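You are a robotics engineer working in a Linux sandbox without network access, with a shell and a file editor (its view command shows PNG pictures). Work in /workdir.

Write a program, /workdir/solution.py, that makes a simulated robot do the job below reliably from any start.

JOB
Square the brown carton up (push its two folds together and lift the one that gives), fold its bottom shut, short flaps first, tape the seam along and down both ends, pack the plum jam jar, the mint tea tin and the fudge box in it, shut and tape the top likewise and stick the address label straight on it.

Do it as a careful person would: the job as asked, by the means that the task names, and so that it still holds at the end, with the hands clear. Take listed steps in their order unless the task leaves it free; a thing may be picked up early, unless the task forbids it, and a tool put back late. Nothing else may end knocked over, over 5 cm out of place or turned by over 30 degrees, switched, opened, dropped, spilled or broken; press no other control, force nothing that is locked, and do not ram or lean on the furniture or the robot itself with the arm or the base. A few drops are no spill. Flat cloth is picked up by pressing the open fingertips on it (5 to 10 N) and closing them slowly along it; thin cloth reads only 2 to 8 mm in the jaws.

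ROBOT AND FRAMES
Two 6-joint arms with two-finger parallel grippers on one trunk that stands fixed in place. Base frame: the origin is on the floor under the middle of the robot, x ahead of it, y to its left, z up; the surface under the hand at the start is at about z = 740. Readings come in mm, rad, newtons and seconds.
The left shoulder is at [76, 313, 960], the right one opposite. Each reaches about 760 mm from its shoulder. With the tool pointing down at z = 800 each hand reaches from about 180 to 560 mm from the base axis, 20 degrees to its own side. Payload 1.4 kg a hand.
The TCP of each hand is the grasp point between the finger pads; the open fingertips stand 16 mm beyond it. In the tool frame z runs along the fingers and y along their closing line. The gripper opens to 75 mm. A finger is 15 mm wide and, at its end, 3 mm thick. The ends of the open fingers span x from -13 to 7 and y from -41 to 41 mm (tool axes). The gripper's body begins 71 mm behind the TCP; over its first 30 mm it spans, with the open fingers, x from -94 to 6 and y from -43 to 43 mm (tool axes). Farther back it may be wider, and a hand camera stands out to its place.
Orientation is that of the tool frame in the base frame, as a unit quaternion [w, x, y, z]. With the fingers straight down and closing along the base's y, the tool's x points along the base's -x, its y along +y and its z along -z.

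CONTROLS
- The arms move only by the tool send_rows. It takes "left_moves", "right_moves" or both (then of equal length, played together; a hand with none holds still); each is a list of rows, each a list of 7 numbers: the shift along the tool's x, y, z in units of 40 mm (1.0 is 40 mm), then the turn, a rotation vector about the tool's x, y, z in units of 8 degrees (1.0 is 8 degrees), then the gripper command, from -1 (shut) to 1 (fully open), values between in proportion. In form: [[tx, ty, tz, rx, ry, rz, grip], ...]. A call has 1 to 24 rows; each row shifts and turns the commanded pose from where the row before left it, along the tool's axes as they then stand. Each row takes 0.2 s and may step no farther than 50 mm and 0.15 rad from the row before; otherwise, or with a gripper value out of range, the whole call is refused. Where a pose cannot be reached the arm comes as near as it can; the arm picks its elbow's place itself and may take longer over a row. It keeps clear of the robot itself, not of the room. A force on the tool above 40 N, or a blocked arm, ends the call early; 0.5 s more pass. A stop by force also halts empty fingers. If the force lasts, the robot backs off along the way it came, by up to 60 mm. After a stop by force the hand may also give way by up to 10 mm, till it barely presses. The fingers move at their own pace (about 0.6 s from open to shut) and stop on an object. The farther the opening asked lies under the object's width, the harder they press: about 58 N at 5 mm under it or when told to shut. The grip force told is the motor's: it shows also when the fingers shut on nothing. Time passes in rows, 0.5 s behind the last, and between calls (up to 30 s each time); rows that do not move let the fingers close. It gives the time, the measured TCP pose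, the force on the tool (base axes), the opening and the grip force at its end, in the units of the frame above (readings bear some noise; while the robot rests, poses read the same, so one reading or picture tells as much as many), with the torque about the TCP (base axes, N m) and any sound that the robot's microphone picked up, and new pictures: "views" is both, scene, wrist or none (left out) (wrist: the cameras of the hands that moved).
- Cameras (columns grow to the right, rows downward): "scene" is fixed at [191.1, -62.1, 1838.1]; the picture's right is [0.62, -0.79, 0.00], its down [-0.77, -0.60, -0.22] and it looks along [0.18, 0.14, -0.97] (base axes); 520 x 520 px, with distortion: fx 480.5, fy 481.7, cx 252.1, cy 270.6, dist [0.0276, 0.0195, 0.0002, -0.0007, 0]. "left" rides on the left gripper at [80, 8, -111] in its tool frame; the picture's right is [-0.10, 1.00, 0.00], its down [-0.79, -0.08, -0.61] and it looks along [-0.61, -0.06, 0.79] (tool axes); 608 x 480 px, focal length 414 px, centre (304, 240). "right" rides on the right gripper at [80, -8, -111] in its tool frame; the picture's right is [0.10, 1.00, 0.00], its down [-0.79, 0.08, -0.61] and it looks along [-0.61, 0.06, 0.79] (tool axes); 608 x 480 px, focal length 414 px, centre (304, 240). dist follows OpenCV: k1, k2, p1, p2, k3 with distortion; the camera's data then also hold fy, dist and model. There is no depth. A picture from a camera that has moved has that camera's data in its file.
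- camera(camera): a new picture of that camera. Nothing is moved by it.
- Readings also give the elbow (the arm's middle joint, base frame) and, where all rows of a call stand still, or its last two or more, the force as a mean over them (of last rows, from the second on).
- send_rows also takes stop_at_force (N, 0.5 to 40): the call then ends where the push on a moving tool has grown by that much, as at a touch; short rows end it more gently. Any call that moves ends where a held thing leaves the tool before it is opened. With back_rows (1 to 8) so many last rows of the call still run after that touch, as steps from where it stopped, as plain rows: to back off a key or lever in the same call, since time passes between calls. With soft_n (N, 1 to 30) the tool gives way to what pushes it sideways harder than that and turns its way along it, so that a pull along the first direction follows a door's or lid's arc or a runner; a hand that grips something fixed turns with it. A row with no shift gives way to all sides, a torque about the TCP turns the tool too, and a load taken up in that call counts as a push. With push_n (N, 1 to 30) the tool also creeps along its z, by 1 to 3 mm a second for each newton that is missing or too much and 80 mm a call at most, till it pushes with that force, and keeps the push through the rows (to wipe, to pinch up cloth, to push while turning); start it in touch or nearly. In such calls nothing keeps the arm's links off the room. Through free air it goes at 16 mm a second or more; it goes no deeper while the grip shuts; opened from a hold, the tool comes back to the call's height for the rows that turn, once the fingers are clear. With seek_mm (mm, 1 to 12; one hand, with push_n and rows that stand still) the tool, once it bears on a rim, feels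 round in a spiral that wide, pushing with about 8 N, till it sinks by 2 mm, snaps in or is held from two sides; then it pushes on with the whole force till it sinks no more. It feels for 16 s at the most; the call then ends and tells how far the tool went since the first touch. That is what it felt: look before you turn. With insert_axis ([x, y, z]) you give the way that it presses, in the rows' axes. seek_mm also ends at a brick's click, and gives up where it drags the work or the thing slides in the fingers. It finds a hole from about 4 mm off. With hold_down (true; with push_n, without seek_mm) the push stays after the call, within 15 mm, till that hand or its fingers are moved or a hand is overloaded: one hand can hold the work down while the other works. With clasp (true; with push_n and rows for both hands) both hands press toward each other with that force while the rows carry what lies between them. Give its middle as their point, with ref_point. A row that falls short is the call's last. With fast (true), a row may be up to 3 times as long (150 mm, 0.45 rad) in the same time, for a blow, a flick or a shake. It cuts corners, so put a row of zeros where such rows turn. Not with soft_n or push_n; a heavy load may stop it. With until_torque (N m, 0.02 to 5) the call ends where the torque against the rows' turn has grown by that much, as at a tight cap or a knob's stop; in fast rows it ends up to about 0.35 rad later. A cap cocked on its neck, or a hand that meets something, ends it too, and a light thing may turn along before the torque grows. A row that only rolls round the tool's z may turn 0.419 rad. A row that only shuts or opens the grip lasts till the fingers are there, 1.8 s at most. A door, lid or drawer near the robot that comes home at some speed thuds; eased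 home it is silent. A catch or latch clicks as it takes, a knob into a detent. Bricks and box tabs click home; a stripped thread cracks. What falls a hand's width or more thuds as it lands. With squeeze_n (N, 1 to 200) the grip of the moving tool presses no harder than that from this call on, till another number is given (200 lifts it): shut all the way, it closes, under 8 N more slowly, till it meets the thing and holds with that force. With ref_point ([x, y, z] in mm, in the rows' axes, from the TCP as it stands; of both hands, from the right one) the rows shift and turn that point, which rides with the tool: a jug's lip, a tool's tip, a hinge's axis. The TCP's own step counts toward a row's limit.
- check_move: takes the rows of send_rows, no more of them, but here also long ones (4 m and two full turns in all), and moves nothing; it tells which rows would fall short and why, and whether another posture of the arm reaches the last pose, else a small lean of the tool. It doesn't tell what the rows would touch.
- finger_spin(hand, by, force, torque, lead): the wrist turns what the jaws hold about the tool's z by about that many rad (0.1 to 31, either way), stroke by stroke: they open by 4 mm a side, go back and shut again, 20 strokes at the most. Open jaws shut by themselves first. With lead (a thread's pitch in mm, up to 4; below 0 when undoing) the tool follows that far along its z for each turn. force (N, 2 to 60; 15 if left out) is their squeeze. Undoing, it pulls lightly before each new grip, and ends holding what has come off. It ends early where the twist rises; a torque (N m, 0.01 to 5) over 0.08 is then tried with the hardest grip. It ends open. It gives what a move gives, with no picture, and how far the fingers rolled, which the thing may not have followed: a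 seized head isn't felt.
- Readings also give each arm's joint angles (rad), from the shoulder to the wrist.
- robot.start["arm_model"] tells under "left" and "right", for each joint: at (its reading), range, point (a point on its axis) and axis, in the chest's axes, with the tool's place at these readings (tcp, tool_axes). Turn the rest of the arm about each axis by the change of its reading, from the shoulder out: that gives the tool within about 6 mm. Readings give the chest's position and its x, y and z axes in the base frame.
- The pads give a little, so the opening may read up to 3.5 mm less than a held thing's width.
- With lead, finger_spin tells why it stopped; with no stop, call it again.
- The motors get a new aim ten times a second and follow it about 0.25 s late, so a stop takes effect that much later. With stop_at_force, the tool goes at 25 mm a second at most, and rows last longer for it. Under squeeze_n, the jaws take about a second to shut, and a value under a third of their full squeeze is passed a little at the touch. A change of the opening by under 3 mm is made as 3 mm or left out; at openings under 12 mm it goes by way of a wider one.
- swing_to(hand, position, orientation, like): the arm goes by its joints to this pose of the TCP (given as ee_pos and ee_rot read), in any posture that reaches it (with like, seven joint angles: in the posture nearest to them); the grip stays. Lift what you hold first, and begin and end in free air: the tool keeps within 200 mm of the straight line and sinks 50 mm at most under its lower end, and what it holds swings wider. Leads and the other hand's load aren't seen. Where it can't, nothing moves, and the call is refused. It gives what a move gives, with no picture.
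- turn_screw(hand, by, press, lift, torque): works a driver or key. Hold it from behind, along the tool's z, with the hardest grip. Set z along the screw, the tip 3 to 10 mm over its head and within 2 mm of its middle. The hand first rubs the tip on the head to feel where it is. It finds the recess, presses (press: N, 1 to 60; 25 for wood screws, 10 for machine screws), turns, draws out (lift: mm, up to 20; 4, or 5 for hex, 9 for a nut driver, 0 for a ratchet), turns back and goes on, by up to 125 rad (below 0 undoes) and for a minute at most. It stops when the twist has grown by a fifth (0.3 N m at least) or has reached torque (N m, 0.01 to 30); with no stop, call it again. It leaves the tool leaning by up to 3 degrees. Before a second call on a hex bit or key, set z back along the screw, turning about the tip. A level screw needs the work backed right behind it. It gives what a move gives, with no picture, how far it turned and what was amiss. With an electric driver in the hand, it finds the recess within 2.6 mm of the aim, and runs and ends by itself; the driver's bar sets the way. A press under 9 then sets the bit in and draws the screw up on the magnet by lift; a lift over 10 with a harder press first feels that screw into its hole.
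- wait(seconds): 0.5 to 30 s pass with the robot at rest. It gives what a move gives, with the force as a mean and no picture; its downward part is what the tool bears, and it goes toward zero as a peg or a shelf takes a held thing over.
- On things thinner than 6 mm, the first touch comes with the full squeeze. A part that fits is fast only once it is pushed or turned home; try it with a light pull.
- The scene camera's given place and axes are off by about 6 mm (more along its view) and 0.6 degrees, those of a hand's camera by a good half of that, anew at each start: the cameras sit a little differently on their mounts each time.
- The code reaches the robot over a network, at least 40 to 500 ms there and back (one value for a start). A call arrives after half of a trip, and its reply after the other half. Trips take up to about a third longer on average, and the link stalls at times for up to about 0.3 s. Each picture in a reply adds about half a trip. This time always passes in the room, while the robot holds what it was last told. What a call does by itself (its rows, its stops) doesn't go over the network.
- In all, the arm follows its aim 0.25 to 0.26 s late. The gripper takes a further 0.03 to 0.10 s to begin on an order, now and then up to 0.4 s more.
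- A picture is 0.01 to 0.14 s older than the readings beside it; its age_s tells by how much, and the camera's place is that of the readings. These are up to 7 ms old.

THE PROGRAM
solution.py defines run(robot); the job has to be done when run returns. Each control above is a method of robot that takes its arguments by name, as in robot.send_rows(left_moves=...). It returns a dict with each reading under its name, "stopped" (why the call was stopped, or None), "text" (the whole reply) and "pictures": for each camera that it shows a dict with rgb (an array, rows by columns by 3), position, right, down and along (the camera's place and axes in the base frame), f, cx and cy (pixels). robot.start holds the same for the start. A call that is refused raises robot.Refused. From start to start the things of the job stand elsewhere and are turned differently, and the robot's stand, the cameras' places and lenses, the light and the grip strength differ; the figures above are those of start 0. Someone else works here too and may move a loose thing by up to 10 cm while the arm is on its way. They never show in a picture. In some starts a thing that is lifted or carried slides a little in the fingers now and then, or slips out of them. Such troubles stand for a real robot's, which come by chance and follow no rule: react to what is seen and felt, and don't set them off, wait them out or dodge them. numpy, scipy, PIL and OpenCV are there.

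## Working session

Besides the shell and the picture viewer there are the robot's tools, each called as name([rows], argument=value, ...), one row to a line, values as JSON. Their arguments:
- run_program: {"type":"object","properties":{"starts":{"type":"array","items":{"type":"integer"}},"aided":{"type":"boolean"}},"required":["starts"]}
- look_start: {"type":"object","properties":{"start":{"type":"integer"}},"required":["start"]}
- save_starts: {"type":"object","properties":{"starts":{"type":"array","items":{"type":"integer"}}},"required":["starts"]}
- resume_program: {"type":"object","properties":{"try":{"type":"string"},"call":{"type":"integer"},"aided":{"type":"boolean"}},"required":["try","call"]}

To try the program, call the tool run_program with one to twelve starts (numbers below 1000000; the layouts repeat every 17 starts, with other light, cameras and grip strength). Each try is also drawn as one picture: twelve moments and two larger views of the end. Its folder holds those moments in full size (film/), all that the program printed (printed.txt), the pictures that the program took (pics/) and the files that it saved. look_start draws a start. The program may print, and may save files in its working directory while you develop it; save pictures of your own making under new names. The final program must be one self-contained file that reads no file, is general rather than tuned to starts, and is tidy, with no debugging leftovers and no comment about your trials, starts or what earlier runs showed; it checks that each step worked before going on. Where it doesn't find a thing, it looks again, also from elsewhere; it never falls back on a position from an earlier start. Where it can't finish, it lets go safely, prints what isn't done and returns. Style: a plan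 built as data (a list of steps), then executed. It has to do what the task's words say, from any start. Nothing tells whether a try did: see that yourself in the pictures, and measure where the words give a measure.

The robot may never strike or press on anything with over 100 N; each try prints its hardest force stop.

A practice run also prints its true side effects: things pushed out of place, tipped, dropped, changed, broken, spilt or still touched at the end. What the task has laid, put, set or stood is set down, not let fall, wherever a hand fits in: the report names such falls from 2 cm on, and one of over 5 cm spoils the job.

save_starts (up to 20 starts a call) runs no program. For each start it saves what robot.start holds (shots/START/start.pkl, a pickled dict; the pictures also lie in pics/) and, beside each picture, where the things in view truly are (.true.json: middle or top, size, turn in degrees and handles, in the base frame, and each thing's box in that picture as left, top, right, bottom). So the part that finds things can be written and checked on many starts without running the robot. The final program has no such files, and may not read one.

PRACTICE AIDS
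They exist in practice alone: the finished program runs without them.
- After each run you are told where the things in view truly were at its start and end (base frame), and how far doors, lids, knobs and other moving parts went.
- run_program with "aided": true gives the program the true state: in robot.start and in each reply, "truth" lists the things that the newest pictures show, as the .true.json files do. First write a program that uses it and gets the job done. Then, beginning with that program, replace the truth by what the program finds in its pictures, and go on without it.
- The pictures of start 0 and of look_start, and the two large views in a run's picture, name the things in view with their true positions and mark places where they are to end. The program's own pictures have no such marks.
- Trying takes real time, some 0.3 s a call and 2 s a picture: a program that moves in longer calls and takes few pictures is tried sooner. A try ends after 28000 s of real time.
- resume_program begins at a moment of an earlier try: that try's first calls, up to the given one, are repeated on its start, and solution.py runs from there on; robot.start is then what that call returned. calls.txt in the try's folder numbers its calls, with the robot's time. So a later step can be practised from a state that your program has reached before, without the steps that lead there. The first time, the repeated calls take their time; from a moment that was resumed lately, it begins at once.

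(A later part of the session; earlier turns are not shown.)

View /workdir/pics/m.png

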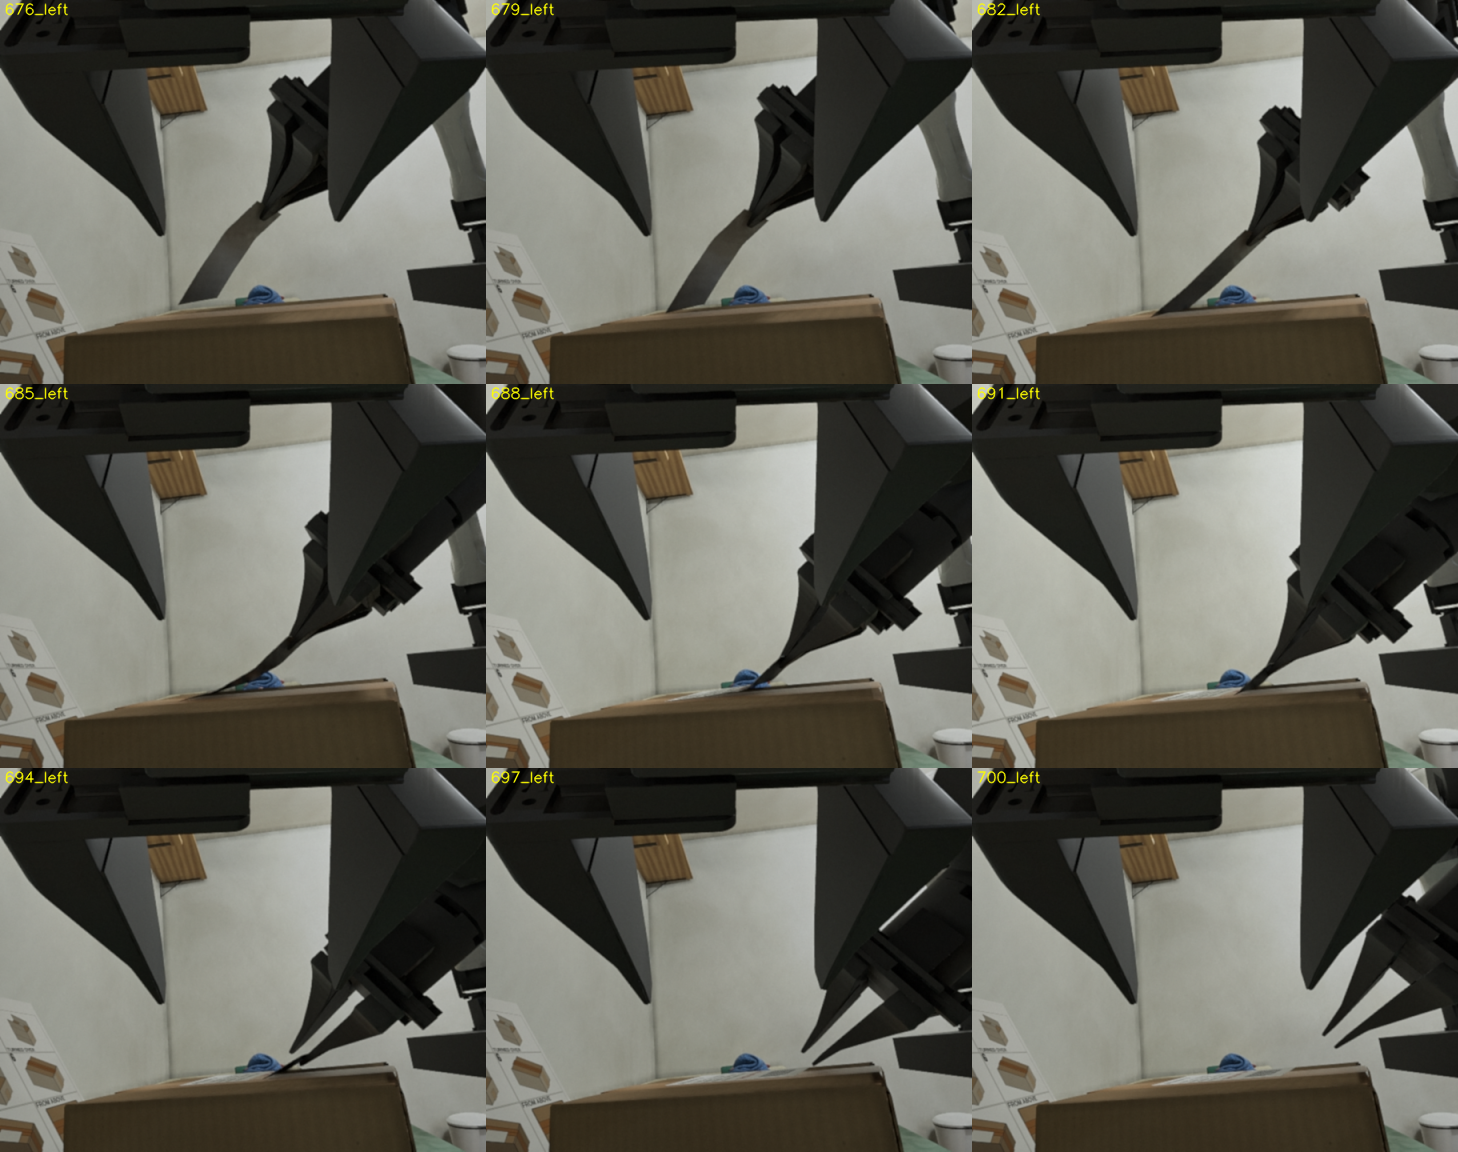

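```bash
cd /workdir; cat src/calib.py src/fit.py src/survey.py src/square.py
```

```text
# ---------------------------------------------------------------- self-calibration

SEEN_TIPS = np.array([[6.0, -39.4, 16.0], [6.0, 39.6, 16.0]])
DOUBT = [0.6, 0.5, 0.5, 3, 3, 3, 3, 3, 4, 0.3, 0.3, 0.3, 3, 3, 4]  # joints, camera place and turn, arm's place
PLAY = 0.13


def feature_tracks(views):
    """Rows of (point, view, column, row) for spots that show in several pictures."""
    sift, found = cv2.SIFT_create(1800, contrastThreshold=0.015), []
    for view in views:
        keys, d = sift.detectAndCompute(cv2.cvtColor(view.rgb, cv2.COLOR_RGB2GRAY), view.free_mask())
        d = np.zeros((0, 128), np.float32) if d is None else d
        found.append((np.reshape([k.pt for k in keys], (-1, 2)) - 0.25, np.sqrt(d / d.sum(1, keepdims=True))))
    parent = {}

    def root(a):
        while parent.setdefault(a, a) != a:
            a = parent[a]
        return a

    for i, j in itertools.combinations(range(len(views)), 2):
        if min(len(found[i][0]), len(found[j][0])) < 12:
            continue
        ra, rb = unit(views[i].rays(found[i][0])), unit(views[j].rays(found[j][0]))
        planes = unit(np.cross(ra, views[j].T[:3, 3] - views[i].T[:3, 3]))
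        d = np.where(np.abs(planes @ rb.T) < 0.14, 1 - found[i][1] @ found[j][1].T, 1.0)
        best, two = d.argmin(1), np.partition(d, 1, axis=1)
        a = np.nonzero((two[:, 0] < 0.62 * two[:, 1]) & (d.argmin(0)[best] == np.arange(len(d))))[0]
        if len(a) < 12:
            continue
        _, fits = cv2.findEssentialMat(found[i][0][a], found[j][0][best[a]], views[i].K, cv2.RANSAC, 0.999, 0.8)
        if fits is not None and fits.sum() >= max(12, 0.3 * len(a)):
            for k in a[fits.ravel() > 0]:
                parent[root((i, k))] = root((j, best[k]))
    groups = {}
    for a in list(parent):
        groups.setdefault(root(a), []).append(a)
    used, rows = np.zeros(len(views)), []
    for n, group in enumerate(sorted(groups.values(), key=len, reverse=True)):
        among = [i for i, _ in group]
        if len(set(among)) == len(among) and used[among].min() < 120:
            used[among] += 1
            rows += [(n, i, *found[i][0][k]) for i, k in group]
    return np.reshape(rows, (-1, 4))


def triangulate(cameras, point, view, rays):
    """The points, and by how much (rad) each ray misses its point."""
    R, origin = cameras[view, :3, :3], cameras[view, :3, 3]
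    d = unit(np.einsum("nij,nj->ni", R, rays))
    across = np.eye(3) - d[:, :, None] * d[:, None, :]
    A, b = np.zeros((point.max() + 1, 3, 3)), np.zeros((point.max() + 1, 3))
    np.add.at(A, point, across)
    np.add.at(b, point, np.einsum("nij,nj->ni", across, origin))
    P = np.linalg.solve(A + 1e-9 * np.eye(3), b[..., None])[..., 0]
    c = np.einsum("nji,nj->ni", R, P[point] - origin)
    return P, c[:, :2] / np.maximum(c[:, 2:], 50) - rays[:, :2]


def fingertip_pixels(views):
    """Where the open fingers end: they are dark in every picture, the background is not."""
    bright = np.sort([v.rgb.max(2) for v in views], 0)[-2].astype(np.float32)
    bright, tips = cv2.GaussianBlur(bright, (0, 0), 0.7), []
    for u, v in views[0].project(apply(views[0].T @ inv(views[0].held), SEEN_TIPS)).astype(int):
        patch = cv2.resize(bright[v - 40:v + 45, u - 45:u + 45], None, fx=4, fy=4)
        dark = patch < (np.percentile(patch, 3) + np.median(patch[:120])) / 2 + 5
        _, labels = cv2.connectedComponents(dark.astype(np.uint8))
        rows, cols = np.nonzero(labels == np.bincount(labels[-1][dark[-1]], minlength=1).argmax())
        end = rows < rows.min() + 8
        tips.append((u - 45 + (cols[end].mean() - 1.5) / 4, v - 40 + (rows.min() - 1.5) / 4))
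    return np.array(tips)


def calibrate(views, arms):
    """Fit each arm's offsets so that all pictures agree; gives the points that they share."""
    tracks = feature_tracks(views)
    if len(tracks) < 300:
        raise Failed("the pictures share too little to calibrate the arms")
    side = np.array([HANDS.index(v.hand) for v in views])
    readings, held, K = np.array([v.reading for v in views]), np.array([v.held for v in views]), views[0].K
    point, view = np.unique(tracks[:, 0], return_inverse=True)[1], tracks[:, 1].astype(int)
    rays = np.c_[(tracks[:, 2:] + 0.5 - K[:2, 2]) / K[0, 0], np.ones(len(tracks))]
    tips = [(fingertip_pixels([v for v in views if v.hand == h]) + 0.5 - K[:2, 2]) / K[0, 0] for h in HANDS]
    rest = [ik(h, pose(arm_base(h) + vec(300, 0, -50), FINGERS_DOWN)) for h in HANDS]
    spread = np.r_[DOUBT, DOUBT, np.full(6 * len(views), PLAY)]

    def unpack(x):
        own, play = (x * spread)[:30].reshape(2, 15), (x * spread)[30:].reshape(-1, 6)
        offsets, mounts = np.radians(own[:, :6]), pose(own[:, 6:9], from_rotvec(own[:, 9:12]))
        shifts = own[:, 12:] + [(fk(h, q) - fk(h, q + o))[:3, 3] + 3 * Z for h, q, o in zip(HANDS, rest, offsets)]
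        q = readings + offsets[side] + np.radians(play)
        tools = [shifted(fk(h, q), shift - BASE_SHIFT[h]) for h, shift in zip(HANDS, shifts)]
        return offsets, mounts, shifts, np.where(side[:, None, None], tools[1], tools[0]) @ held @ mounts[side]

    def misses(x):
        _, mounts, _, cameras = unpack(x)
        P, miss = triangulate(cameras, point, view, rays)
        seen = [apply(inv(held[side == k][0] @ mounts[k]), SEEN_TIPS) for k in (0, 1)]
        fingers = np.vstack([c[:, :2] / c[:, 2:] - t for c, t in zip(seen, tips)])
        return np.r_[miss.ravel() / 0.0012, fingers.ravel() / 0.003], P, miss

    x = np.zeros(len(spread))
    for n, scale in enumerate((20, 10, 6, 4, 3, 2, 2, 2)):
        free = np.eye(len(x))[:30 if n < 4 else None]
        e = misses(x)[0]
        w = 1 / np.sqrt(1 + (e / scale) ** 2)
        J = np.array([(misses(x + 1e-3 * d)[0] - e) * w for d in free]) / 1e-3
        x = x - np.linalg.solve(J @ J.T + np.eye(len(free)), J @ (e * w) + free @ x) @ free
    _, P, miss = misses(x)
    if np.median(norm(miss)) > 0.002:
        raise Failed("the arms' pictures do not agree")
    offsets, mounts, shifts, cameras = unpack(x)
    for k, h in enumerate(HANDS):
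        arms[h].recalibrate(offsets[k], mounts[k], shifts[k])
    for v, T in zip(views, cameras):
        v.T = T
    return P[np.bincount(point, norm(miss)) / np.bincount(point) < 0.002]

# ---------------------------------------------------------------- fitting outlines to pictures

def edge_map(view):
    """For each pixel, the strength and (doubled) direction of the edge there."""
    lab = cv2.cvtColor(view.rgb.astype(np.float32) / 255, cv2.COLOR_RGB2LAB)
    lab = cv2.GaussianBlur(lab, (0, 0), 0.9)
    gx, gy = (cv2.Sobel(lab, -1, *d) / 8 for d in ((1, 0), (0, 1)))
    power = np.sum(gx * gx + gy * gy, -1)
    floor = (0.4 + 2 * np.median(np.sqrt(power))) ** 2
    turn = np.dstack([np.sum(gx * gx - gy * gy, -1), 2 * np.sum(gx * gy, -1)])
    edges = turn / (power + floor + 0.45 * np.sqrt(power * floor) + 1e-6)[..., None]
    ridge = np.sqrt(power / cv2.dilate(power + 1e-6, np.ones((5, 5))))
    return edges * (ridge * (view.free_mask() > 0))[..., None]


def loop(points):
    """The segments of a closed line."""
    points = np.asarray(points, float)
    return np.stack([points, np.roll(points, -1, -2)], -2)


def rectangle(a, b, z=0.0):
    return np.array([(-a / 2, -b / 2, z), (a / 2, -b / 2, z), (a / 2, b / 2, z), (-a / 2, b / 2, z)])


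def circle(radius, z=0.0, n=20):
    a = np.arange(n) * 360 / n
    return np.c_[radius * cos(a), radius * sin(a), np.full(n, z)]


def carried(T, points):
    """Points of a frame, for one pose or many."""
    points = np.asarray(points, float)
    moved = points.reshape(-1, 3) @ np.swapaxes(T[..., :3, :3], -1, -2) + T[..., None, :3, 3]
    return moved.reshape(T.shape[:-2] + points.shape)


def in_sight(view, points, covers):
    px = view.project(points).round().astype(int)
    h, w = view.rgb.shape[:2]
    seen = (apply(inv(view.T), points)[:, 2] > 40) & (px.min(1) > 2) & (px[:, 0] < w - 3) & (px[:, 1] < h - 3)
    seen[seen] = view.free_mask()[px[seen, 1], px[seen, 0]] > 0
    for shape in list(covers) + view.covers:
        seen &= ~shape.hides(points, view.T[:3, 3])
    return seen


def fit_outline(views, outline, guess, spread, covers=lambda x: (), rounds=14, tries=250):
    """The parameters for which outline's segments lie best on the pictures' edges, and how well (0 to 1)."""
    rng, mean, cov = np.random.default_rng(1), np.array(guess, float), np.diag(np.square(spread))
    first = outline(mean[None])[0]
    count = (norm(first[:, 1] - first[:, 0]) / 7).astype(int) + 1
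    which = np.repeat(np.arange(len(count)), count)
    along = np.concatenate([(np.arange(n) + 0.5) / n for n in count])[:, None]
    maps = [edge_map(v) for v in views]
    for n in range(rounds + 1):
        x = rng.multivariate_normal(mean, cov, tries * (4 if n == 0 else 1)) if n < rounds else mean[None]
        x[0] = mean
        ends = outline(x)[:, which]
        points = ends[..., 0, :] * (1 - along) + ends[..., 1, :] * along
        tangents = unit(ends[0, :, 1] - ends[0, :, 0])
        score, total, hiding = np.zeros(len(x)), 0, covers(mean)
        for view, edges in zip(views, maps):
            seen = in_sight(view, points[0], hiding)
            if seen.sum() < 3:
                continue
            px = view.project(points[:, seen]).astype(np.float32)
            d = view.project(points[0, seen] + tangents[seen]) - px[0]
            blur = np.clip(0.3 * np.median(px.std(0)), 0.6, 6.0)
            found = cv2.remap(cv2.GaussianBlur(edges, (0, 0), blur), px[..., 0], px[..., 1], cv2.INTER_LINEAR)
            normal = np.c_[d[:, 1] ** 2 - d[:, 0] ** 2, -2 * d[:, 0] * d[:, 1]] / (np.sum(d * d, 1)[:, None] + 1e-9)
            score += np.sum(found * normal, (1, 2))
            total += seen.sum()
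        if total < 10:
            return mean, 0.0
        score = score / total - 0.002 * np.sum(((x - guess) / spread) ** 2, 1) * (n < rounds)
        if n < rounds:
            best = x[np.argsort(-score)[:tries // 10]]
            cov = 0.75 * (best - best.mean(0)).T @ (best - best.mean(0)) / len(best) + 0.25 * cov
            mean = best.mean(0)
    return mean, score[0]

# ---------------------------------------------------------------- first look round

UNEXPLORED = [standing(flat(500, 0), (2000, 2000, 85)), standing(flat(800, 0), (420, 900, 275)),
              standing(flat(420, -630, -45), (230, 520, 275))]
SURVEY = [  # hand, target, distance, yaw, dip, roll
    ("left", (510, 370, 770), 380, 10, 55, 0),
    ("left", (520, 330, 770), 380, 40, 50, -60),
    ("left", (690, 100, 820), 430, -15, 25, 45),
    ("left", (700, 0, 850), 400, -45, 25, -50),
    ("left", (700, 0, 830), 480, -10, 40, 0),
    ("left", (430, 50, 745), 430, -40, 55, 0),
    ("left", (450, 50, 745), 400, -80, 50, 30),
    ("left", (520, -150, 780), 450, -35, 35, -60),
    ("left", (700, -50, 850), 480, -30, 10, 70),
    ("left", (540, 330, 770), 360, -20, 50, 50),
    ("right", (420, -480, 760), 400, -25, 55, 0),
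    ("right", (480, -330, 780), 370, -30, 50, 50),
    ("right", (500, -290, 790), 350, 20, 55, -50),
    ("right", (690, -100, 820), 430, 15, 25, -45),
    ("right", (700, 0, 850), 400, 45, 25, 50),
    ("right", (700, 0, 830), 480, 10, 40, 0),
    ("right", (430, 0, 745), 430, 40, 55, 0),
    ("right", (450, 0, 745), 400, 80, 50, -30),
    ("right", (700, 50, 850), 480, 30, 10, -70),
    ("right", (470, -400, 770), 380, 0, 45, 0),
]


def survey(job):
    job.things["unexplored"] = UNEXPLORED
    for hand in HANDS:
        job.swing(hand, job.arms[hand].q)
    job.views = [job.look_at(hand, vec(*target), *how) for hand, target, *how in SURVEY]
    job.points = calibrate(job.views, job.arms)

# ---------------------------------------------------------------- squaring the carton

TABLE_FRICTION = 0.55
FLAP_END = HALF_DEPTH[0] + FLAP
LOOSENED, PAST_SQUARE, FULLY_BENT = 44.0, 104.0, 135.0
BUT_CARTON = dict(but=("arm", "carton"), touching=("table",))


def lying(place, shear):
    return Carton(lying_pose(place, shear), shear)


def along_short_wall(shear, radius=SHORT, out=BOARD):
    """A point on the short wall that rises, in the frame of the wall that lies on the table."""
    return vec(0, -LONG / 2 - radius * cos(shear) - out * sin(shear), TABLE + BOARD + radius * sin(shear) - out * cos(shear))


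def to_far_fold(shear):
    return unit(vec(0, LONG + SHORT * cos(shear), -SHORT * sin(shear)))


def plan_slide(job, carton, goal):
    start, end, paths = flat(*carton.base()), flat(*goal), {}
    top = TABLE + 2 * BOARD + SHORT * sin(carton.shear) * vec(0.2, 1)
    for hand, y, z in zip(HANDS, (80, -150), top):
        spots = np.array([[apply(F, (x, y, z + up)) for F, up in ((start, 50), (start, 0), (end, 0), (end, 50))]
                          for x in (0, 45, 95)])
        options = touch_at(spots[:, None], Z, ATTITUDES[:, None]).reshape(-1, 4, 4, 4)
        other = body("left", ik("left", paths["left"]), 0).reshape(-1, 4) if paths else None
        paths[hand] = job.best(hand, options, 0, np.add.outer((0, 0.2, 0.5), LEAN / 60).ravel(), other=other,
                               but=("carton",) if paths else ("arm", "carton"), touching=("table",))
    return paths


def slide(job, goal):
    """Press on the flat carton with both hands and draw it to the goal."""
    paths = plan_slide(job, job.carton, goal)
    job.reach({h: P[0] for h, P in paths.items()}, 0)
    drag = {h: 5 * (1.1 * TABLE_FRICTION * unit(P[2, :3, 3] - P[1, :3, 3]) - Z) for h, P in paths.items()}
    job.move(step=8, hold=1, **{h: [P[1], loaded(h, P[1], -5 * Z), loaded(h, P[1], drag[h]), loaded(h, P[2], drag[h])]
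                                for h, P in paths.items()})
    job.move(step=12, **{h: [loaded(h, P[2], -3 * Z), P[2], P[3]] for h, P in paths.items()})


def plan_loosening(job, carton):
    F = flat(*carton.base())
    pin, fold = apply(F, (-FLAP_END - 9, -15, TABLE + 3)), apply(F, vec(-20, -LONG / 2 - SHORT - 10, TABLE + 3))
    job.need_table(pin, fold)
    slant, lean, side = grid((22, 27, 32), range(0, 51, 10), (1, -1))
    left, = job.best("left", toes(pin, F[:3, 0], slant, lean, side)[:, None], 0,
                     abs(slant - 27) / 20 + abs(lean - 15) / 100, want=12, **BUT_CARTON)
    slant, lean, side = grid((28, 35, 42), range(0, 41, 10), (1, -1))
    right, = job.best("right", toes(fold, F[:3, 1], slant, lean, side)[:, None], 0,
                      abs(slant - 42) / 30 + abs(lean - 10) / 60, want=12, **BUT_CARTON)
    return dict(left=left, right=right)


def loosen(job):
    """Dead flat, the folds only lock when pushed: hold the lower flap by its bare rim and raise the free fold."""
    ahead, across = flat(*job.carton.base())[:3, :2].T
    poses = plan_loosening(job, job.carton)
    job.reach({h: shifted(T, 40 * Z) for h, T in poses.items()}, 0)
    left, right = job.feel_down(**poses).values()
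    job.move(step=6, left=[shifted(left, 6 * Z), shifted(left, 6 * Z - 18 * ahead)], right=[shifted(right, 2 * Z)] * 2)
    job.ease(left=shifted(left, 6 * Z + 3 * ahead))
    job.move(step=3, hold=1, left=shifted(left, 6 * Z + 15 * ahead))
    pin = pose(job.arms["left"].pose[:3, 3] - 3 * Z, left[:3, :3])
    job.move(step=4, hold=1, left=[pin, loaded("left", pin, ahead - 11 * Z, TOE)])
    pinned = 1.3 < (apply(job.arms["left"].pose, TOE) - apply(left, TOE))[2] < 6.5
    right = shifted(right, 1.5 * Z + 9 * across)
    turn = flat(0, 0, bearing(ahead))[:3, :3]

    def lifted(shear):
        push = min(2 + shear / 6, 6) * turn @ to_far_fold(shear)
        way = turn @ (along_short_wall(shear) - along_short_wall(2))
        return loaded("right", shifted(right, way), push + Z, TOE), loaded("left", pin, ahead - 11 * Z - push * vec(0.5, 0.5, 0), TOE)

    if pinned:
        job.move(step=3, right=right)
        arc = [lifted(s) for s in np.linspace(2, LOOSENED, 8)]
        job.move(step=6, hold=3, right=[a[0] for a in arc], left=[a[1] for a in arc])
        job.move(step=10, right=[a[0] for a in arc[:1:-1]], left=[a[1] for a in arc[:1:-1]])
    job.move(step=10, left=[pin, shifted(pin, 6 * Z - 15 * ahead), shifted(pin, 50 * Z - 25 * ahead)],
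             right=[shifted(right, 20 * Z - 5 * across), shifted(right, 25 * Z - 10 * across), shifted(right, 60 * Z - 10 * across)])
    if not pinned:
        raise Failed("the fingertip missed the lower flap's rim")


def plan_bending(job, carton, shear):
    """The right hand's way with the free fold as the carton is bent to that shear, and the shears on it."""
    F = flat(*carton.base())
    shears = np.linspace(carton.shear, shear, int(shear - carton.shear) // 7 + 2)
    for s in shears[::-5]:
        job.need_room(lying(carton.base(), s).shapes(), 8)
    spots = [along_short_wall(s) + vec(-15, -3, -12) if s < 90 else along_short_wall(s, SHORT - 12, BOARD + 3) - 15 * X
             for s in shears]
    spots = apply(F, [spots[0] - 10 * Y] + spots)
    spots[:, 2] = np.maximum(spots[:, 2], TABLE + 6)
    slant, lean, side = grid((8, 14, 20), range(0, 51, 10), (1, -1))
    options = np.stack([toes(p, F[:3, 1], slant, lean, side) for p in spots], 1)
    return job.best("right", options, 0, abs(slant - 14) / 20 + abs(lean - 10) / 100, want=12, **BUT_CARTON), shears


def bend(job, left, press, right, shears, seconds):
    """While the left hand holds, the right one pushes the free fold along its arc, and lets it back."""
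    turn = rz(job.carton.base()[2])
    job.reach(dict(right=shifted(right[0], 45 * Z)), 0)
    job.ease(right=right[0])
    dips = np.interp(shears, (0, 90, FULLY_BENT), (-4, 27, 65))
    sizes = np.interp(shears, (shears[0], shears[0] + 25, 100, 125, FULLY_BENT), (2, 6.5, 5.5, 6, 10))
    pushes = [size * turn @ vec(0, cos(dip), -sin(dip)) for size, dip in zip(sizes, dips)]
    job.move(step=7, hold=1, right=[loaded("right", shifted(T, 4 * turn @ Y), f, TOE) for T, f in zip(right[1:], pushes)],
             left=[loaded("left", left, -press * Z - f * vec(0.6, 0.6, 0), TOE) for f in pushes])
    job.watch()
    job.call("wait", seconds=seconds)
    back = right[1:][shears > shears[-1] - 62][::-1]
    job.move(step=8, right=[*back, shifted(back[-1], 45 * Z - 15 * turn @ Y)])
    job.move(step=10, left=[left, shifted(left, -15 * left[:3, 2] + 5 * Z), shifted(left, -70 * left[:3, 2])])


def plan_pushing(job, carton):
    F = flat(*carton.base())
    stop = apply(F, (-15, LONG / 2 + 8, TABLE + 3))
    job.need_table(stop)
    slant, lean, side = grid((30, 38, 46), range(0, 41, 10), (1, -1))
    left, = job.best("left", toes(stop, -F[:3, 1], slant, lean, side)[:, None], 0, abs(slant - 42) / 25 + lean / 100,
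                     want=12, **BUT_CARTON)
    return left, *plan_bending(job, carton, PAST_SQUARE)


def push_folds(job):
    """One hand stops a fold; the other pushes the opposite fold towards it and lifts it till the carton is square."""
    left, *way = plan_pushing(job, job.carton)
    job.reach(dict(left=shifted(left, 40 * Z)), 0)
    left = job.feel_down(left=left)["left"]
    job.move(step=8, left=loaded("left", left, -9 * Z, TOE))
    bend(job, left, 9, *way, 3)


def plan_setting(job, carton):
    place = carton.base()
    depth, k = grid((15, 28, 40), range(len(ATTITUDES)))
    R = ATTITUDES[k.astype(int)]
    spots = apply(flat(*place), np.c_[depth - FLAP_END, 0 * k + 15, 0 * k + TABLE + BOARD])
    touch = touch_at(spots, Z, R)
    options = np.stack([shifted(touch, 25 * Z - 60 * R[:, :, 2]), shifted(touch, 20 * Z), touch], 1)
    walls = [lying(place, s).shapes(but=(0, 4)) for s in (carton.shear, carton.shear, FULLY_BENT)]
    walls[2] += walls[0]
    left = job.best("left", options, 0, (40 - depth) / 40 + LEAN[k.astype(int)] / 80, want=12, also=walls, **BUT_CARTON)
    return left, *plan_bending(job, carton, FULLY_BENT)


def set_square(job):
    """The creases spring back, so hold the carton down from inside and bend it well past square."""
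    left, *way = plan_setting(job, job.carton)
    job.reach(dict(left=left[0]), 0)
    job.move(step=10, left=[left[1], left[2], loaded("left", left[2], -13 * Z)])
    bend(job, left[2], 13, *way, 15)
```

```bash
cd /workdir; cat src/flaps.py src/pack.py; cat exp/k1.py exp/k3.py; cat tools/dry
```

```text
# ---------------------------------------------------------------- folding the flaps

FOLD_FORCE = np.array([(12.5, 9, 10.5), (8.5, 5.5, 3.8)] * 2)  # at 28, 55 and 85 degrees
FOLD_TO = vec(90, 104, 90, 104)
PUSH_RADIUS = vec(60, 56, 60, 56)
SPRING_BACK, SHUT = vec(14, 28, 42, 58), -5
STRADDLE, CREASE_DEPTH, CREASE_TO = 64.0, 34.0, 168.0
CATCH_ANGLE = 41.0  # from here on a long flap keeps the short ones down


def folded(carton, angles):
    """The carton with flaps at these angles; a short flap wedges it square as it goes in."""
    flaps = carton.flaps.copy()
    flaps[list(angles)] = list(angles.values())
    slack = np.clip((80 - flaps[[1, 3]].max()) / max(80 - carton.flaps[[1, 3]].max(), 1), 0.3, 1)
    return Carton(carton.T, 90 + (carton.shear - 90) * slack, flaps)


def pinches(along, slant, side, depth=22):
    """Grasps of a flap, in its frame."""
    return pose(np.c_[along, 0 * along - BOARD / 2, 0 * along + FLAP - depth], ry(slant) @ rz(side) @ FINGERS_DOWN)


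def finger_edges(opening):
    """Both ends of each edge of the fingers' front parts, one finger after the other."""
    end = np.array([(6.5, 0, 15.5), (6.5, 3, 15.5), (-5.5, 3, 15.5), (-5.5, 0, 15.5)]) + opening / 2 * Y
    root = np.array([(6.5, 0, -40), (6.5, 20, -40), (-57, 20, -40), (-57, 0, -40)]) + opening / 2 * Y
    edges = np.array([np.vstack([end, end]), np.vstack([np.roll(end, 1, 0), root])])
    return np.hstack([edges, edges * vec(1, -1, 1)])


def underside(R, opening, inward):
    """The fingers' lowest corner, and the height of their underside over it at every 2 mm inward from there."""
    edges = finger_edges(opening)
    toe = edges[0, (edges[0] @ R[:, 2, :, None])[..., 0].argmin(1)]
    a, b = (edges[:, None] - toe[:, None]) @ np.swapaxes(R, 1, 2)
    share = (np.arange(0, 25, 2)[:, None, None] - a @ inward) / ((b - a) @ inward + 1e-9)
    return toe, np.where(abs(share - 0.5) <= 0.501, a[..., 2] + share * (b - a)[..., 2], 99).min(-1).T


def plan_fold(job, hand, opening, carton, k, places=(-30, 0, 30)):
    """A hand's way with a flap: it bears down on the flap's edge, so that the table holds the carton, then on its face."""
    start = carton.flaps[k]
    angles = np.r_[start, start, start + (FOLD_TO[k] - start) * np.linspace(0, 1, 10) ** 1.2, FOLD_TO[k] - SPRING_BACK]
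    stages = [folded(carton, {k: a}) for a in angles]
    faces = np.array([c.frames()[4 + k] for c in stages])
    poses = tip_at(apply(faces[0], FLAP * Z), ATTITUDES)
    sink = give(hand, poses, Z) * FOLD_FORCE[k, 0]
    usable = (margin(ik(hand, poses)) > 0) & (sink < 90)
    attitudes = ATTITUDES[usable]
    toe, heights = underside(attitudes, opening, carton.frames()[k, :3, 1])
    slopes = np.minimum(np.degrees(np.arctan(np.diff(heights) / 2)), 90 - start)
    ledge = np.cumprod(slopes <= 40, 1)
    half = ledge.sum(1) // 2 * 2
    rating = (12 - half) / 6 + np.maximum((slopes * ledge).max(1) - 20, 0) / 20 + sink[usable] / 120
    tilt, along, n = grid((-20, 0, 20), places, np.flatnonzero((half >= 6) & (heights.min(1) > -0.1)))
    n = n.astype(int)
    R = np.stack([from_rotvec(np.outer(tilt * np.clip(a / 90, 0, 1), faces[0, :3, 0])) @ attitudes[n] for a in angles], 1)
    over, under = half[n, None], heights[n, half[n] // 2, None]
    on_face = np.clip((np.maximum.accumulate(angles) - 74) / (FOLD_TO[k] - 78), 0, 1) if start < 66 else np.ones(len(angles))
    radius = (FLAP - over * sin(angles) - under * cos(angles)) * (1 - on_face) + PUSH_RADIUS[k] * on_face
    radius -= (np.maximum.accumulate(angles) - angles) / 8
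    edges = np.linspace(*finger_edges(opening), 9).reshape(-1, 3)
    edges = (edges - toe[n, None])[:, None] @ (np.swapaxes(R, -1, -2) @ faces[:, :3, :3])
    stand_off = np.maximum(np.where(edges[..., 2] < FLAP - radius[..., None], edges[..., 1], 0).max(-1),
                           (over * cos(angles) - under * sin(angles)) * (1 - on_face))
    spots = np.stack(np.broadcast_arrays(along[:, None], -BOARD - stand_off, radius), -1)
    paths = faces @ pose(spots) @ turned(np.swapaxes(faces[:, :3, :3], 1, 2) @ R) @ pose(-toe[n, None])
    paths[:, :2] = shifted(paths[:, :2], np.outer((40, 8), Z))
    cost = rating[n] + abs(tilt) / 100 + abs(along) / 150 + stand_off[:, SHUT] / 12
    cost += np.sum(((stand_off < 0.5) & (angles < 68))[:, :SHUT], 1) / 2
    avoid = [c.shapes(but=(4 + k,) if k % 2 else (4, 5, 6, 7) if a > 60 else (4 + k, 5, 7)) for c, a in zip(stages, angles)]
    return hand, opening, job.best(hand, paths, opening, cost, want=10, avoid=avoid, but=("arm", "carton")), angles


def plan_crease(job, hand, carton, k):
    """The jaws go down astride a short wall, the inner finger taking the flap along, and pinch the fold."""
    def plan(tilt):
        along, slant, side = grid(range(-48, 49, 8), range(-50, 51, 5), (0, 180))
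        R = rx(-tilt) @ ry(slant) @ rz(side) @ FINGERS_DOWN
        across = rx(-tilt) @ Y
        inner = np.array([(0, 44, 85), (0, 44, 42), (0, 36, -26), CREASE_DEPTH * vec(0, sin(CREASE_TO), cos(CREASE_TO))])
        narrow = max(inner[-1] @ across, 6) + 2 * BOARD
        way = inner - np.outer((STRADDLE, STRADDLE, STRADDLE, narrow - 2 * BOARD), across) / 2
        paths = carton.frames()[k] @ tip_at(way + HALF_DEPTH[k] * Z + along[:, None, None] * X, R[:, None])
        cost = abs(along) / 150 + abs(slant) / 100 + abs(tilt) / 40
        avoid = [carton.shapes(but=(k, 4 + k))] * 4
        return hand, narrow, job.best(hand, paths, STRADDLE - 10, cost, want=18, avoid=avoid, but=("arm", "carton"))

    return job.best_of(plan, zip(range(-8, 33, 8)))


def plan_hold_down(job, hand, carton, short, k, others):
    """A fingertip's way to press a half open short flap down and to leave it under long flap k."""
    angles = np.linspace(carton.flaps[short], 94, 4)[[0, 0, 0, 1, 2, 3, 3, 3]]
    faces = np.array([folded(carton, {short: a}).frames()[4 + short] for a in angles])
    along, n = grid((-36, -24, -12, 0, 12, 24, 36), np.flatnonzero(LEAN <= 60))
    R = ATTITUDES[n.astype(int), None]
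    spots = carried(faces, np.c_[along, 0 * along - BOARD, 0 * along + 52]).swapaxes(0, 1)
    paths = touch_at(spots + np.outer((50, 8, 0, 0, 0, 0, 20, 35), Z), -faces[:, :3, 1], R)
    paths = paths @ pose(np.outer((25, 0, 0, 0, 0, 0, 10, 50), -Z))
    standing_by = carton.shapes(but=(4 + short,))
    coming = [folded(carton, {k: a}).shapes()[4 + k] for a in (30, 48, 65)] + [Balls(others)]
    return job.best(hand, paths, 0, abs(along) / 200, want=20, avoid=[standing_by] * 5 + [standing_by + coming] * 3,
                    also=[[folded(carton, {short: a}).shapes()[4 + short]] for a in angles], but=("arm", "carton"))


def plan_first_long_flap(job, carton, short):
    def plan(hand, opening, k):
        away = np.sign(carton.frames()[k, :3, 0] @ carton.frames()[short, :3, 1])
        fold = plan_fold(job, hand, opening, folded(carton, {short: 90}), k, away * vec(30, 55, 75))
        others = body(hand, ik(hand, fold[2][:SHUT][fold[3][:SHUT] < CATCH_ANGLE + 20][::2]), opening).reshape(-1, 4)
        return k, plan_hold_down(job, OTHER[hand], carton, short, k, others), fold

    return job.best_of(plan, itertools.product(HANDS, (0, 30), (0, 2)))


def press_flap(job, k, hand, opening, path, angles, pause=None):
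    """Press a flap shut, harder where it resists; pause is called when it has come to CATCH_ANGLE."""
    job.travel(hand, path[0], opening)
    job.ease(**{hand: path[1]})
    forces = np.interp(angles, (28, 55, 85), FOLD_FORCE[k]) * np.clip((angles - angles[0] + 8) / (angles[0] + 8), 0, 1)
    forces[SHUT + 1:] = forces[SHUT] * vec(0.5, 0.25, 0, 0)
    toe = finger_edges(opening)[0]
    toe = toe[apply(path[2], toe)[:, 2].argmin()]
    heights = carried(path[2:SHUT + 1], toe)[:, 2]
    first, middle = 2, max(np.abs(angles[:SHUT] - CATCH_ANGLE).argmin(), 2)
    for scale in (1, 1.2, 1.4):
        pressing = np.array([loaded(hand, T, -scale * force * Z) for T, force in zip(path, forces)])
        job.move(step=7, hold=1, **{hand: pressing[first:middle + 1]})
        first, reached = middle, np.interp(-apply(job.arms[hand].pose, toe)[2], -heights, angles[2:SHUT + 1])
        print('   reached %.0f'%reached); relshow(job,hand,k,opening)
        if reached > CATCH_ANGLE - 10:
            break
    if pause:
        pause()
    job.move(step=6, hold=1, **{hand: pressing[middle + 1:SHUT + 1]})
    relshow(job,hand,k,opening)
    return [*pressing[SHUT + 1:], shifted(path[-1], 60 * Z)]


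def fold_flap(job, k):
    fold = job.best_of(lambda *how: plan_fold(job, *how, job.carton, k), itertools.product(HANDS, (0, 30)))
    job.park(OTHER[fold[0]])
    job.move(step=12, **{fold[0]: press_flap(job, k, *fold)})


def fold_first_long_flap(job, short):
    """A short flap springs half open, so one hand holds it down until a long one has come over it."""
    k, hold, fold = plan_first_long_flap(job, job.carton, short)
    holder = OTHER[fold[0]]

    def let_go():
        job.move(step=14, **{holder: hold[-2:]})
        job.things["carton"] += folded(job.carton, {k: CATCH_ANGLE + 10}).shapes()[4 + k:5 + k]
        job.park(holder)

    job.park(fold[0])
    job.travel(holder, hold[0], 0)
    job.ease(**{holder: hold[1]})
    job.move(step=7, hold=1, **{holder: [loaded(holder, T, -force * Z) for T, force in zip(hold[2:], (0, 1.3, 2.6, 4))]})
    relshow(job,holder,short,0)
    job.move(step=12, **{fold[0]: press_flap(job, k, *fold, let_go)})
    return k


def crease_flap(job, k):
    """A flap springs back by nearly half, so one that is pinched flat against its wall stays shut."""
    hand, narrow, path = job.best_of(lambda hand: plan_crease(job, hand, job.carton, k), zip(HANDS))
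    job.park(OTHER[hand])
    job.travel(hand, path[0], STRADDLE)
    job.ease(**{hand: path[1]})
    job.move(step=8, hold=1, **{hand: loaded(hand, path[2], -2 * Z)})
    relshow(job,hand,k,STRADDLE)
    job.move(step=2, hold=1, opening=narrow, ramp=True, squeeze=200, **{hand: path[3]})
    relshow(job,hand,k,narrow)
    job.move(step=2.5, hold=1, opening=STRADDLE, ramp=True, **{hand: path[2]})
    relshow(job,hand,k,STRADDLE)
    job.move(step=14, **{hand: path[0]})

# ---------------------------------------------------------------- packing

FLOOR = TABLE + 8
# Ways down into the carton: the height over the floor, how far ahead of the spot, and how far tipped back.
# The hand barely fits, and its camera has to pass the near flap's edge with room to spare.
LENGTHWISE_IN = np.array([(205, 24, 15), (130, 24, 15), (95, 21, 13), (62, 10, 6), (35, 2, 0), (0, 0, 0)])
INTO_CORNER = np.array([(205, -12, 0), (150, -12, 0), (100, -8, 0), (55, 0, 0), (25, 0, 0), (0, 0, 0)])


class Goods:
    """A thing to pack; its frame is in the middle of its foot. Its spot leaves the near flap room to swing in."""

    def __init__(self, name, size, squeeze, weight, spot, way, grips):
        self.name, self.size, self.squeeze, self.weight = name, vec(*size), squeeze, weight
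        self.spot, self.way, self.round = vec(*spot), way, size[0] == size[1]
        self.grasps = [pose((along, 0, size[2] - depth), down(0, lean)) @ pose(-TOE) for lean, along, depth in grips]
        self.T = self.grasp = None

    def shape(self, T):
        return (Cylinder if self.round else Box)(T @ pose(self.size[2] / 2 * Z), self.size)

    def balls(self):
        x, y, height = self.size / 2 - 8
        rim = circle(y, 0, 8) if self.round else grid(np.linspace(-x, x, 4), (-y, y), (0,)).T
        return np.c_[np.vstack([rim, rim + (2 * height + 8) * Z]), np.full(2 * len(rim), 8)]


def goods_to_pack():
    slanting = [(lean, 0, 24) for lean in range(45, 61, 5)]
    return [Goods("fudge box", (100, 45, 40), 22, 1.6, (3, 0), LENGTHWISE_IN, ((15, 20, 28), (20, 28, 28), (24, 34, 28))),
            Goods("plum jam jar", (54, 54, 68), 35, 2.4, (81, 44), INTO_CORNER, slanting),
            Goods("mint tea tin", (51, 51, 70), 22, 1.2, (82, -40), INTO_CORNER, slanting)]


def picking(grasps):
    """Hand poses before a grasp, at it and with the thing lifted."""
    return np.stack([shifted(grasps @ pose(-25 * Z), 35 * Z), grasps, shifted(grasps, 40 * Z)], -3)


def plan_pick(job, goods, grasp):
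    heading, = grid(range(0, 360, 10) if goods.round else (0, 180))
    paths = picking(goods.T @ turned(rz(heading)) @ grasp)
    return job.best("left", paths, OPEN, want=20, but=("arm", goods.name), touching=("table", "tray"))


def plan_put_in(job, goods, carton, grasp):
    """The hand's way down into the carton, leaning away from the wall that the spot is next to."""
    heights, ahead, tipped = goods.way.T
    aside = np.sign(goods.spot[1])
    yaw, tilt = grid(range(0, 17, 4), range(4, 15, 2)) * abs(aside)
    spots = np.c_[goods.spot[0] + ahead, goods.spot[1] * np.interp(heights, (55, 150), (1, 0.85)), heights + FLOOR - carton.T[2, 3]]
    spots = spots + np.outer(sin(tilt), goods.size[1] / 2 * Z)[:, None]
    paths = carton.T @ pose(spots, (rz(aside * yaw) @ rx(aside * tilt))[:, None] @ ry(-tipped)) @ grasp
    walls = [Box(b.T, 2 * b.half - (0, 4, 0)) for b in carton.shapes()]
    return job.best("left", paths, goods.size[1] + 7, tilt / 20 + yaw / 80, want=9, but=("arm", "carton", goods.name),
                    avoid=[walls] * len(heights), load=NOTHING)


def plan_packing(job, goods, carton):
    def plan(grasp):
        plan_put_in(job, goods, carton, grasp)
        return grasp, plan_pick(job, goods, grasp)

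    return job.best_of(plan, zip(goods.grasps))


def pick_up(job, goods, grasp, path):
    arm = job.arms["left"]
    job.park("right")
    job.travel("left", path[0], OPEN)
    job.ease(left=path[1])
    job.grasp("left", goods.size[1] - 6, goods.size[1] + 9, "the " + goods.name, path[0], goods.squeeze)
    del job.things[goods.name]
    goods.grasp = grasp
    arm.load, arm.weight = placed(inv(grasp), goods.balls()), (goods.weight, apply(inv(grasp), goods.size[2] / 2 * Z))
    job.move(step=12, hold=1, left=path[2])


def put_in(job, goods):
    arm = job.arms["left"]
    path = plan_put_in(job, goods, job.carton, goods.grasp)
    print('#', goods.name, 'lean %.0f' % np.degrees(np.arccos(-goods.grasp[2, 2])), 'room', job.room('left', ik('left', path), goods.size[1] + 7, but=('arm', goods.name)), margin(ik('left', path)).round(2).tolist())
    job.travel("left", path[0])
    job.ease(left=path[1])
    for k, (T, slack) in enumerate(zip([*path[2:-1], shifted(path[-1], -5 * Z)], (10, 10, 10, 20))):
        job.move(step=8, hold=1, left=T)
        goodshow(job, goods)
        if arm.pose[2, 3] - T[2, 3] > slack:
            job.move(step=12, left=path[k + 1::-1])
            raise Failed(f"the {goods.name} met something on its way into the carton")
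    goods.T, goods.grasp = job.carton.T @ pose((*goods.spot, FLOOR - job.carton.T[2, 3])), None
    job.things[goods.name] = [goods.shape(goods.T)]
    job.release("left", goods.size[1] + 7, *path[-2::-1])


def pack(job, goods):
    if goods.grasp is None:
        pick_up(job, goods, *plan_packing(job, goods, job.carton))
    put_in(job, goods)
RESUME=('70','turned')
def flaps_(job,tag):
    for k in (3,1):
        job.worth=0; fold_flap(job,k); print('# fold',k,'%.1f'%job.worth); after(job,folded(job.carton,{k:55})); mark(job,f'{tag}flap{k}')
        if k==3: job.worth=0; crease_flap(job,k); print('# crease %.1f'%job.worth); after(job,folded(job.carton,{k:88})); mark(job,f'{tag}crease{k}')
    job.worth=0; k=fold_first_long_flap(job,1); print('# long',k,'%.1f'%job.worth); after(job,folded(job.carton,{k:48,1:87})); mark(job,tag+'long1')
    if job.carton.flaps[k]<35 or job.carton.flaps[1]<75: return
    job.worth=0; fold_flap(job,2-k); print('# long2 %.1f'%job.worth); after(job,folded(job.carton,{2-k:48})); mark(job,tag+'long2')
def main(job):
    c=job.carton; job.expect(Carton(c.T@turned(rz(180)),90,[1]*4+[90]*4))
    job.goods=goods_to_pack(); true_goods(job)
    for g in job.goods:
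        pack(job,g); after(job,job.carton); true_goods(job); mark(job,g.name.split()[-1])
    for g in job.goods: del job.things[g.name]
    flaps_(job,'top')
RESUME=('76','toplong2')
def main(job):
    shift_carton(job,[(490,35,-18)],6.5); after(job,job.carton); true_goods(job); mark(job,'shifted')
    for g in job.goods: job.things.pop(g.name,0)
    job.park('left'); job.gun=true_gun(job) if False else job.gun
    take_gun(job); mark(job,'gun2')
    tape_seam(job); after(job,job.carton); mark(job,'taped2')
    put_gun_down(job); job.gun=true_gun(job); shift_gun(job,job.gun_home); true_gun(job); mark(job,'gunhome')
#!/usr/bin/env python3
# dry run of solution.py against a robot that goes where it is told
import os,sys,pickle,glob,numpy as np
if sys.argv[1]=='no': compile(open('/workdir/solution.py').read(),'s','exec'); sys.exit()
os.makedirs('/tmp/dry',exist_ok=True); os.chdir('/tmp/dry')
g={'__name__':'sol'}; exec(compile(open('/workdir/solution.py').read(),'solution.py','exec'),g)
class Fake:
    class Refused(Exception): pass
    def __init__(s):
        s.start=pickle.load(open(f'/workdir/shots/{sys.argv[1]}/start.pkl','rb')); s.truth=[]
        if g['RESUME']:
            n=g['load_state'](*g['RESUME'])[0]; print('resume',os.path.basename(g['_rundir'](g['RESUME'][0])),'call',n)
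    def __getattr__(s,n):
        def f(**kw):
            r=dict(s.start); r['stopped']=None; r['text']=''
            for k,rows in kw.items():
                if k.endswith('_moves'):
                    a=np.array(rows); assert len(a)<=24
                    if np.linalg.norm(a[:,:3],axis=1).max()>1.25 or np.linalg.norm(a[:,3:6],axis=1).max()>1.07: print('row too long',np.linalg.norm(a[:,:3],axis=1).max(),np.linalg.norm(a[:,3:6],axis=1).max())
            for h,a in J[0].arms.items():
                q=g['ik'](h,a.aim)-a.offset
                if n=='swing_to' and kw['hand']==h: q=np.delete(kw['like'],2)
                r[h+'_joint angles']=np.insert(q,2,0); r[h+'_grip_width']=a.opening
            return r
        return f
J=[]; m=g['main']
def main(job): J.append(job); m(job)
def grasp(s,hand,a,b,*r,**k): s.grip(hand,(a+b)/2); s.arms[hand].holds=True
g['Body'].grasp=grasp
g['main']=main; g['DRY']=True
g['run'](Fake())
L=open('out.txt').read().split('\n')
t=[i for i,l in enumerate(L) if 'Traceback' in l or l.startswith('  File')]
print('\n'.join([l for l in L if l.startswith('#')]+(L[t[0]:][-9:] if t else [])))
```

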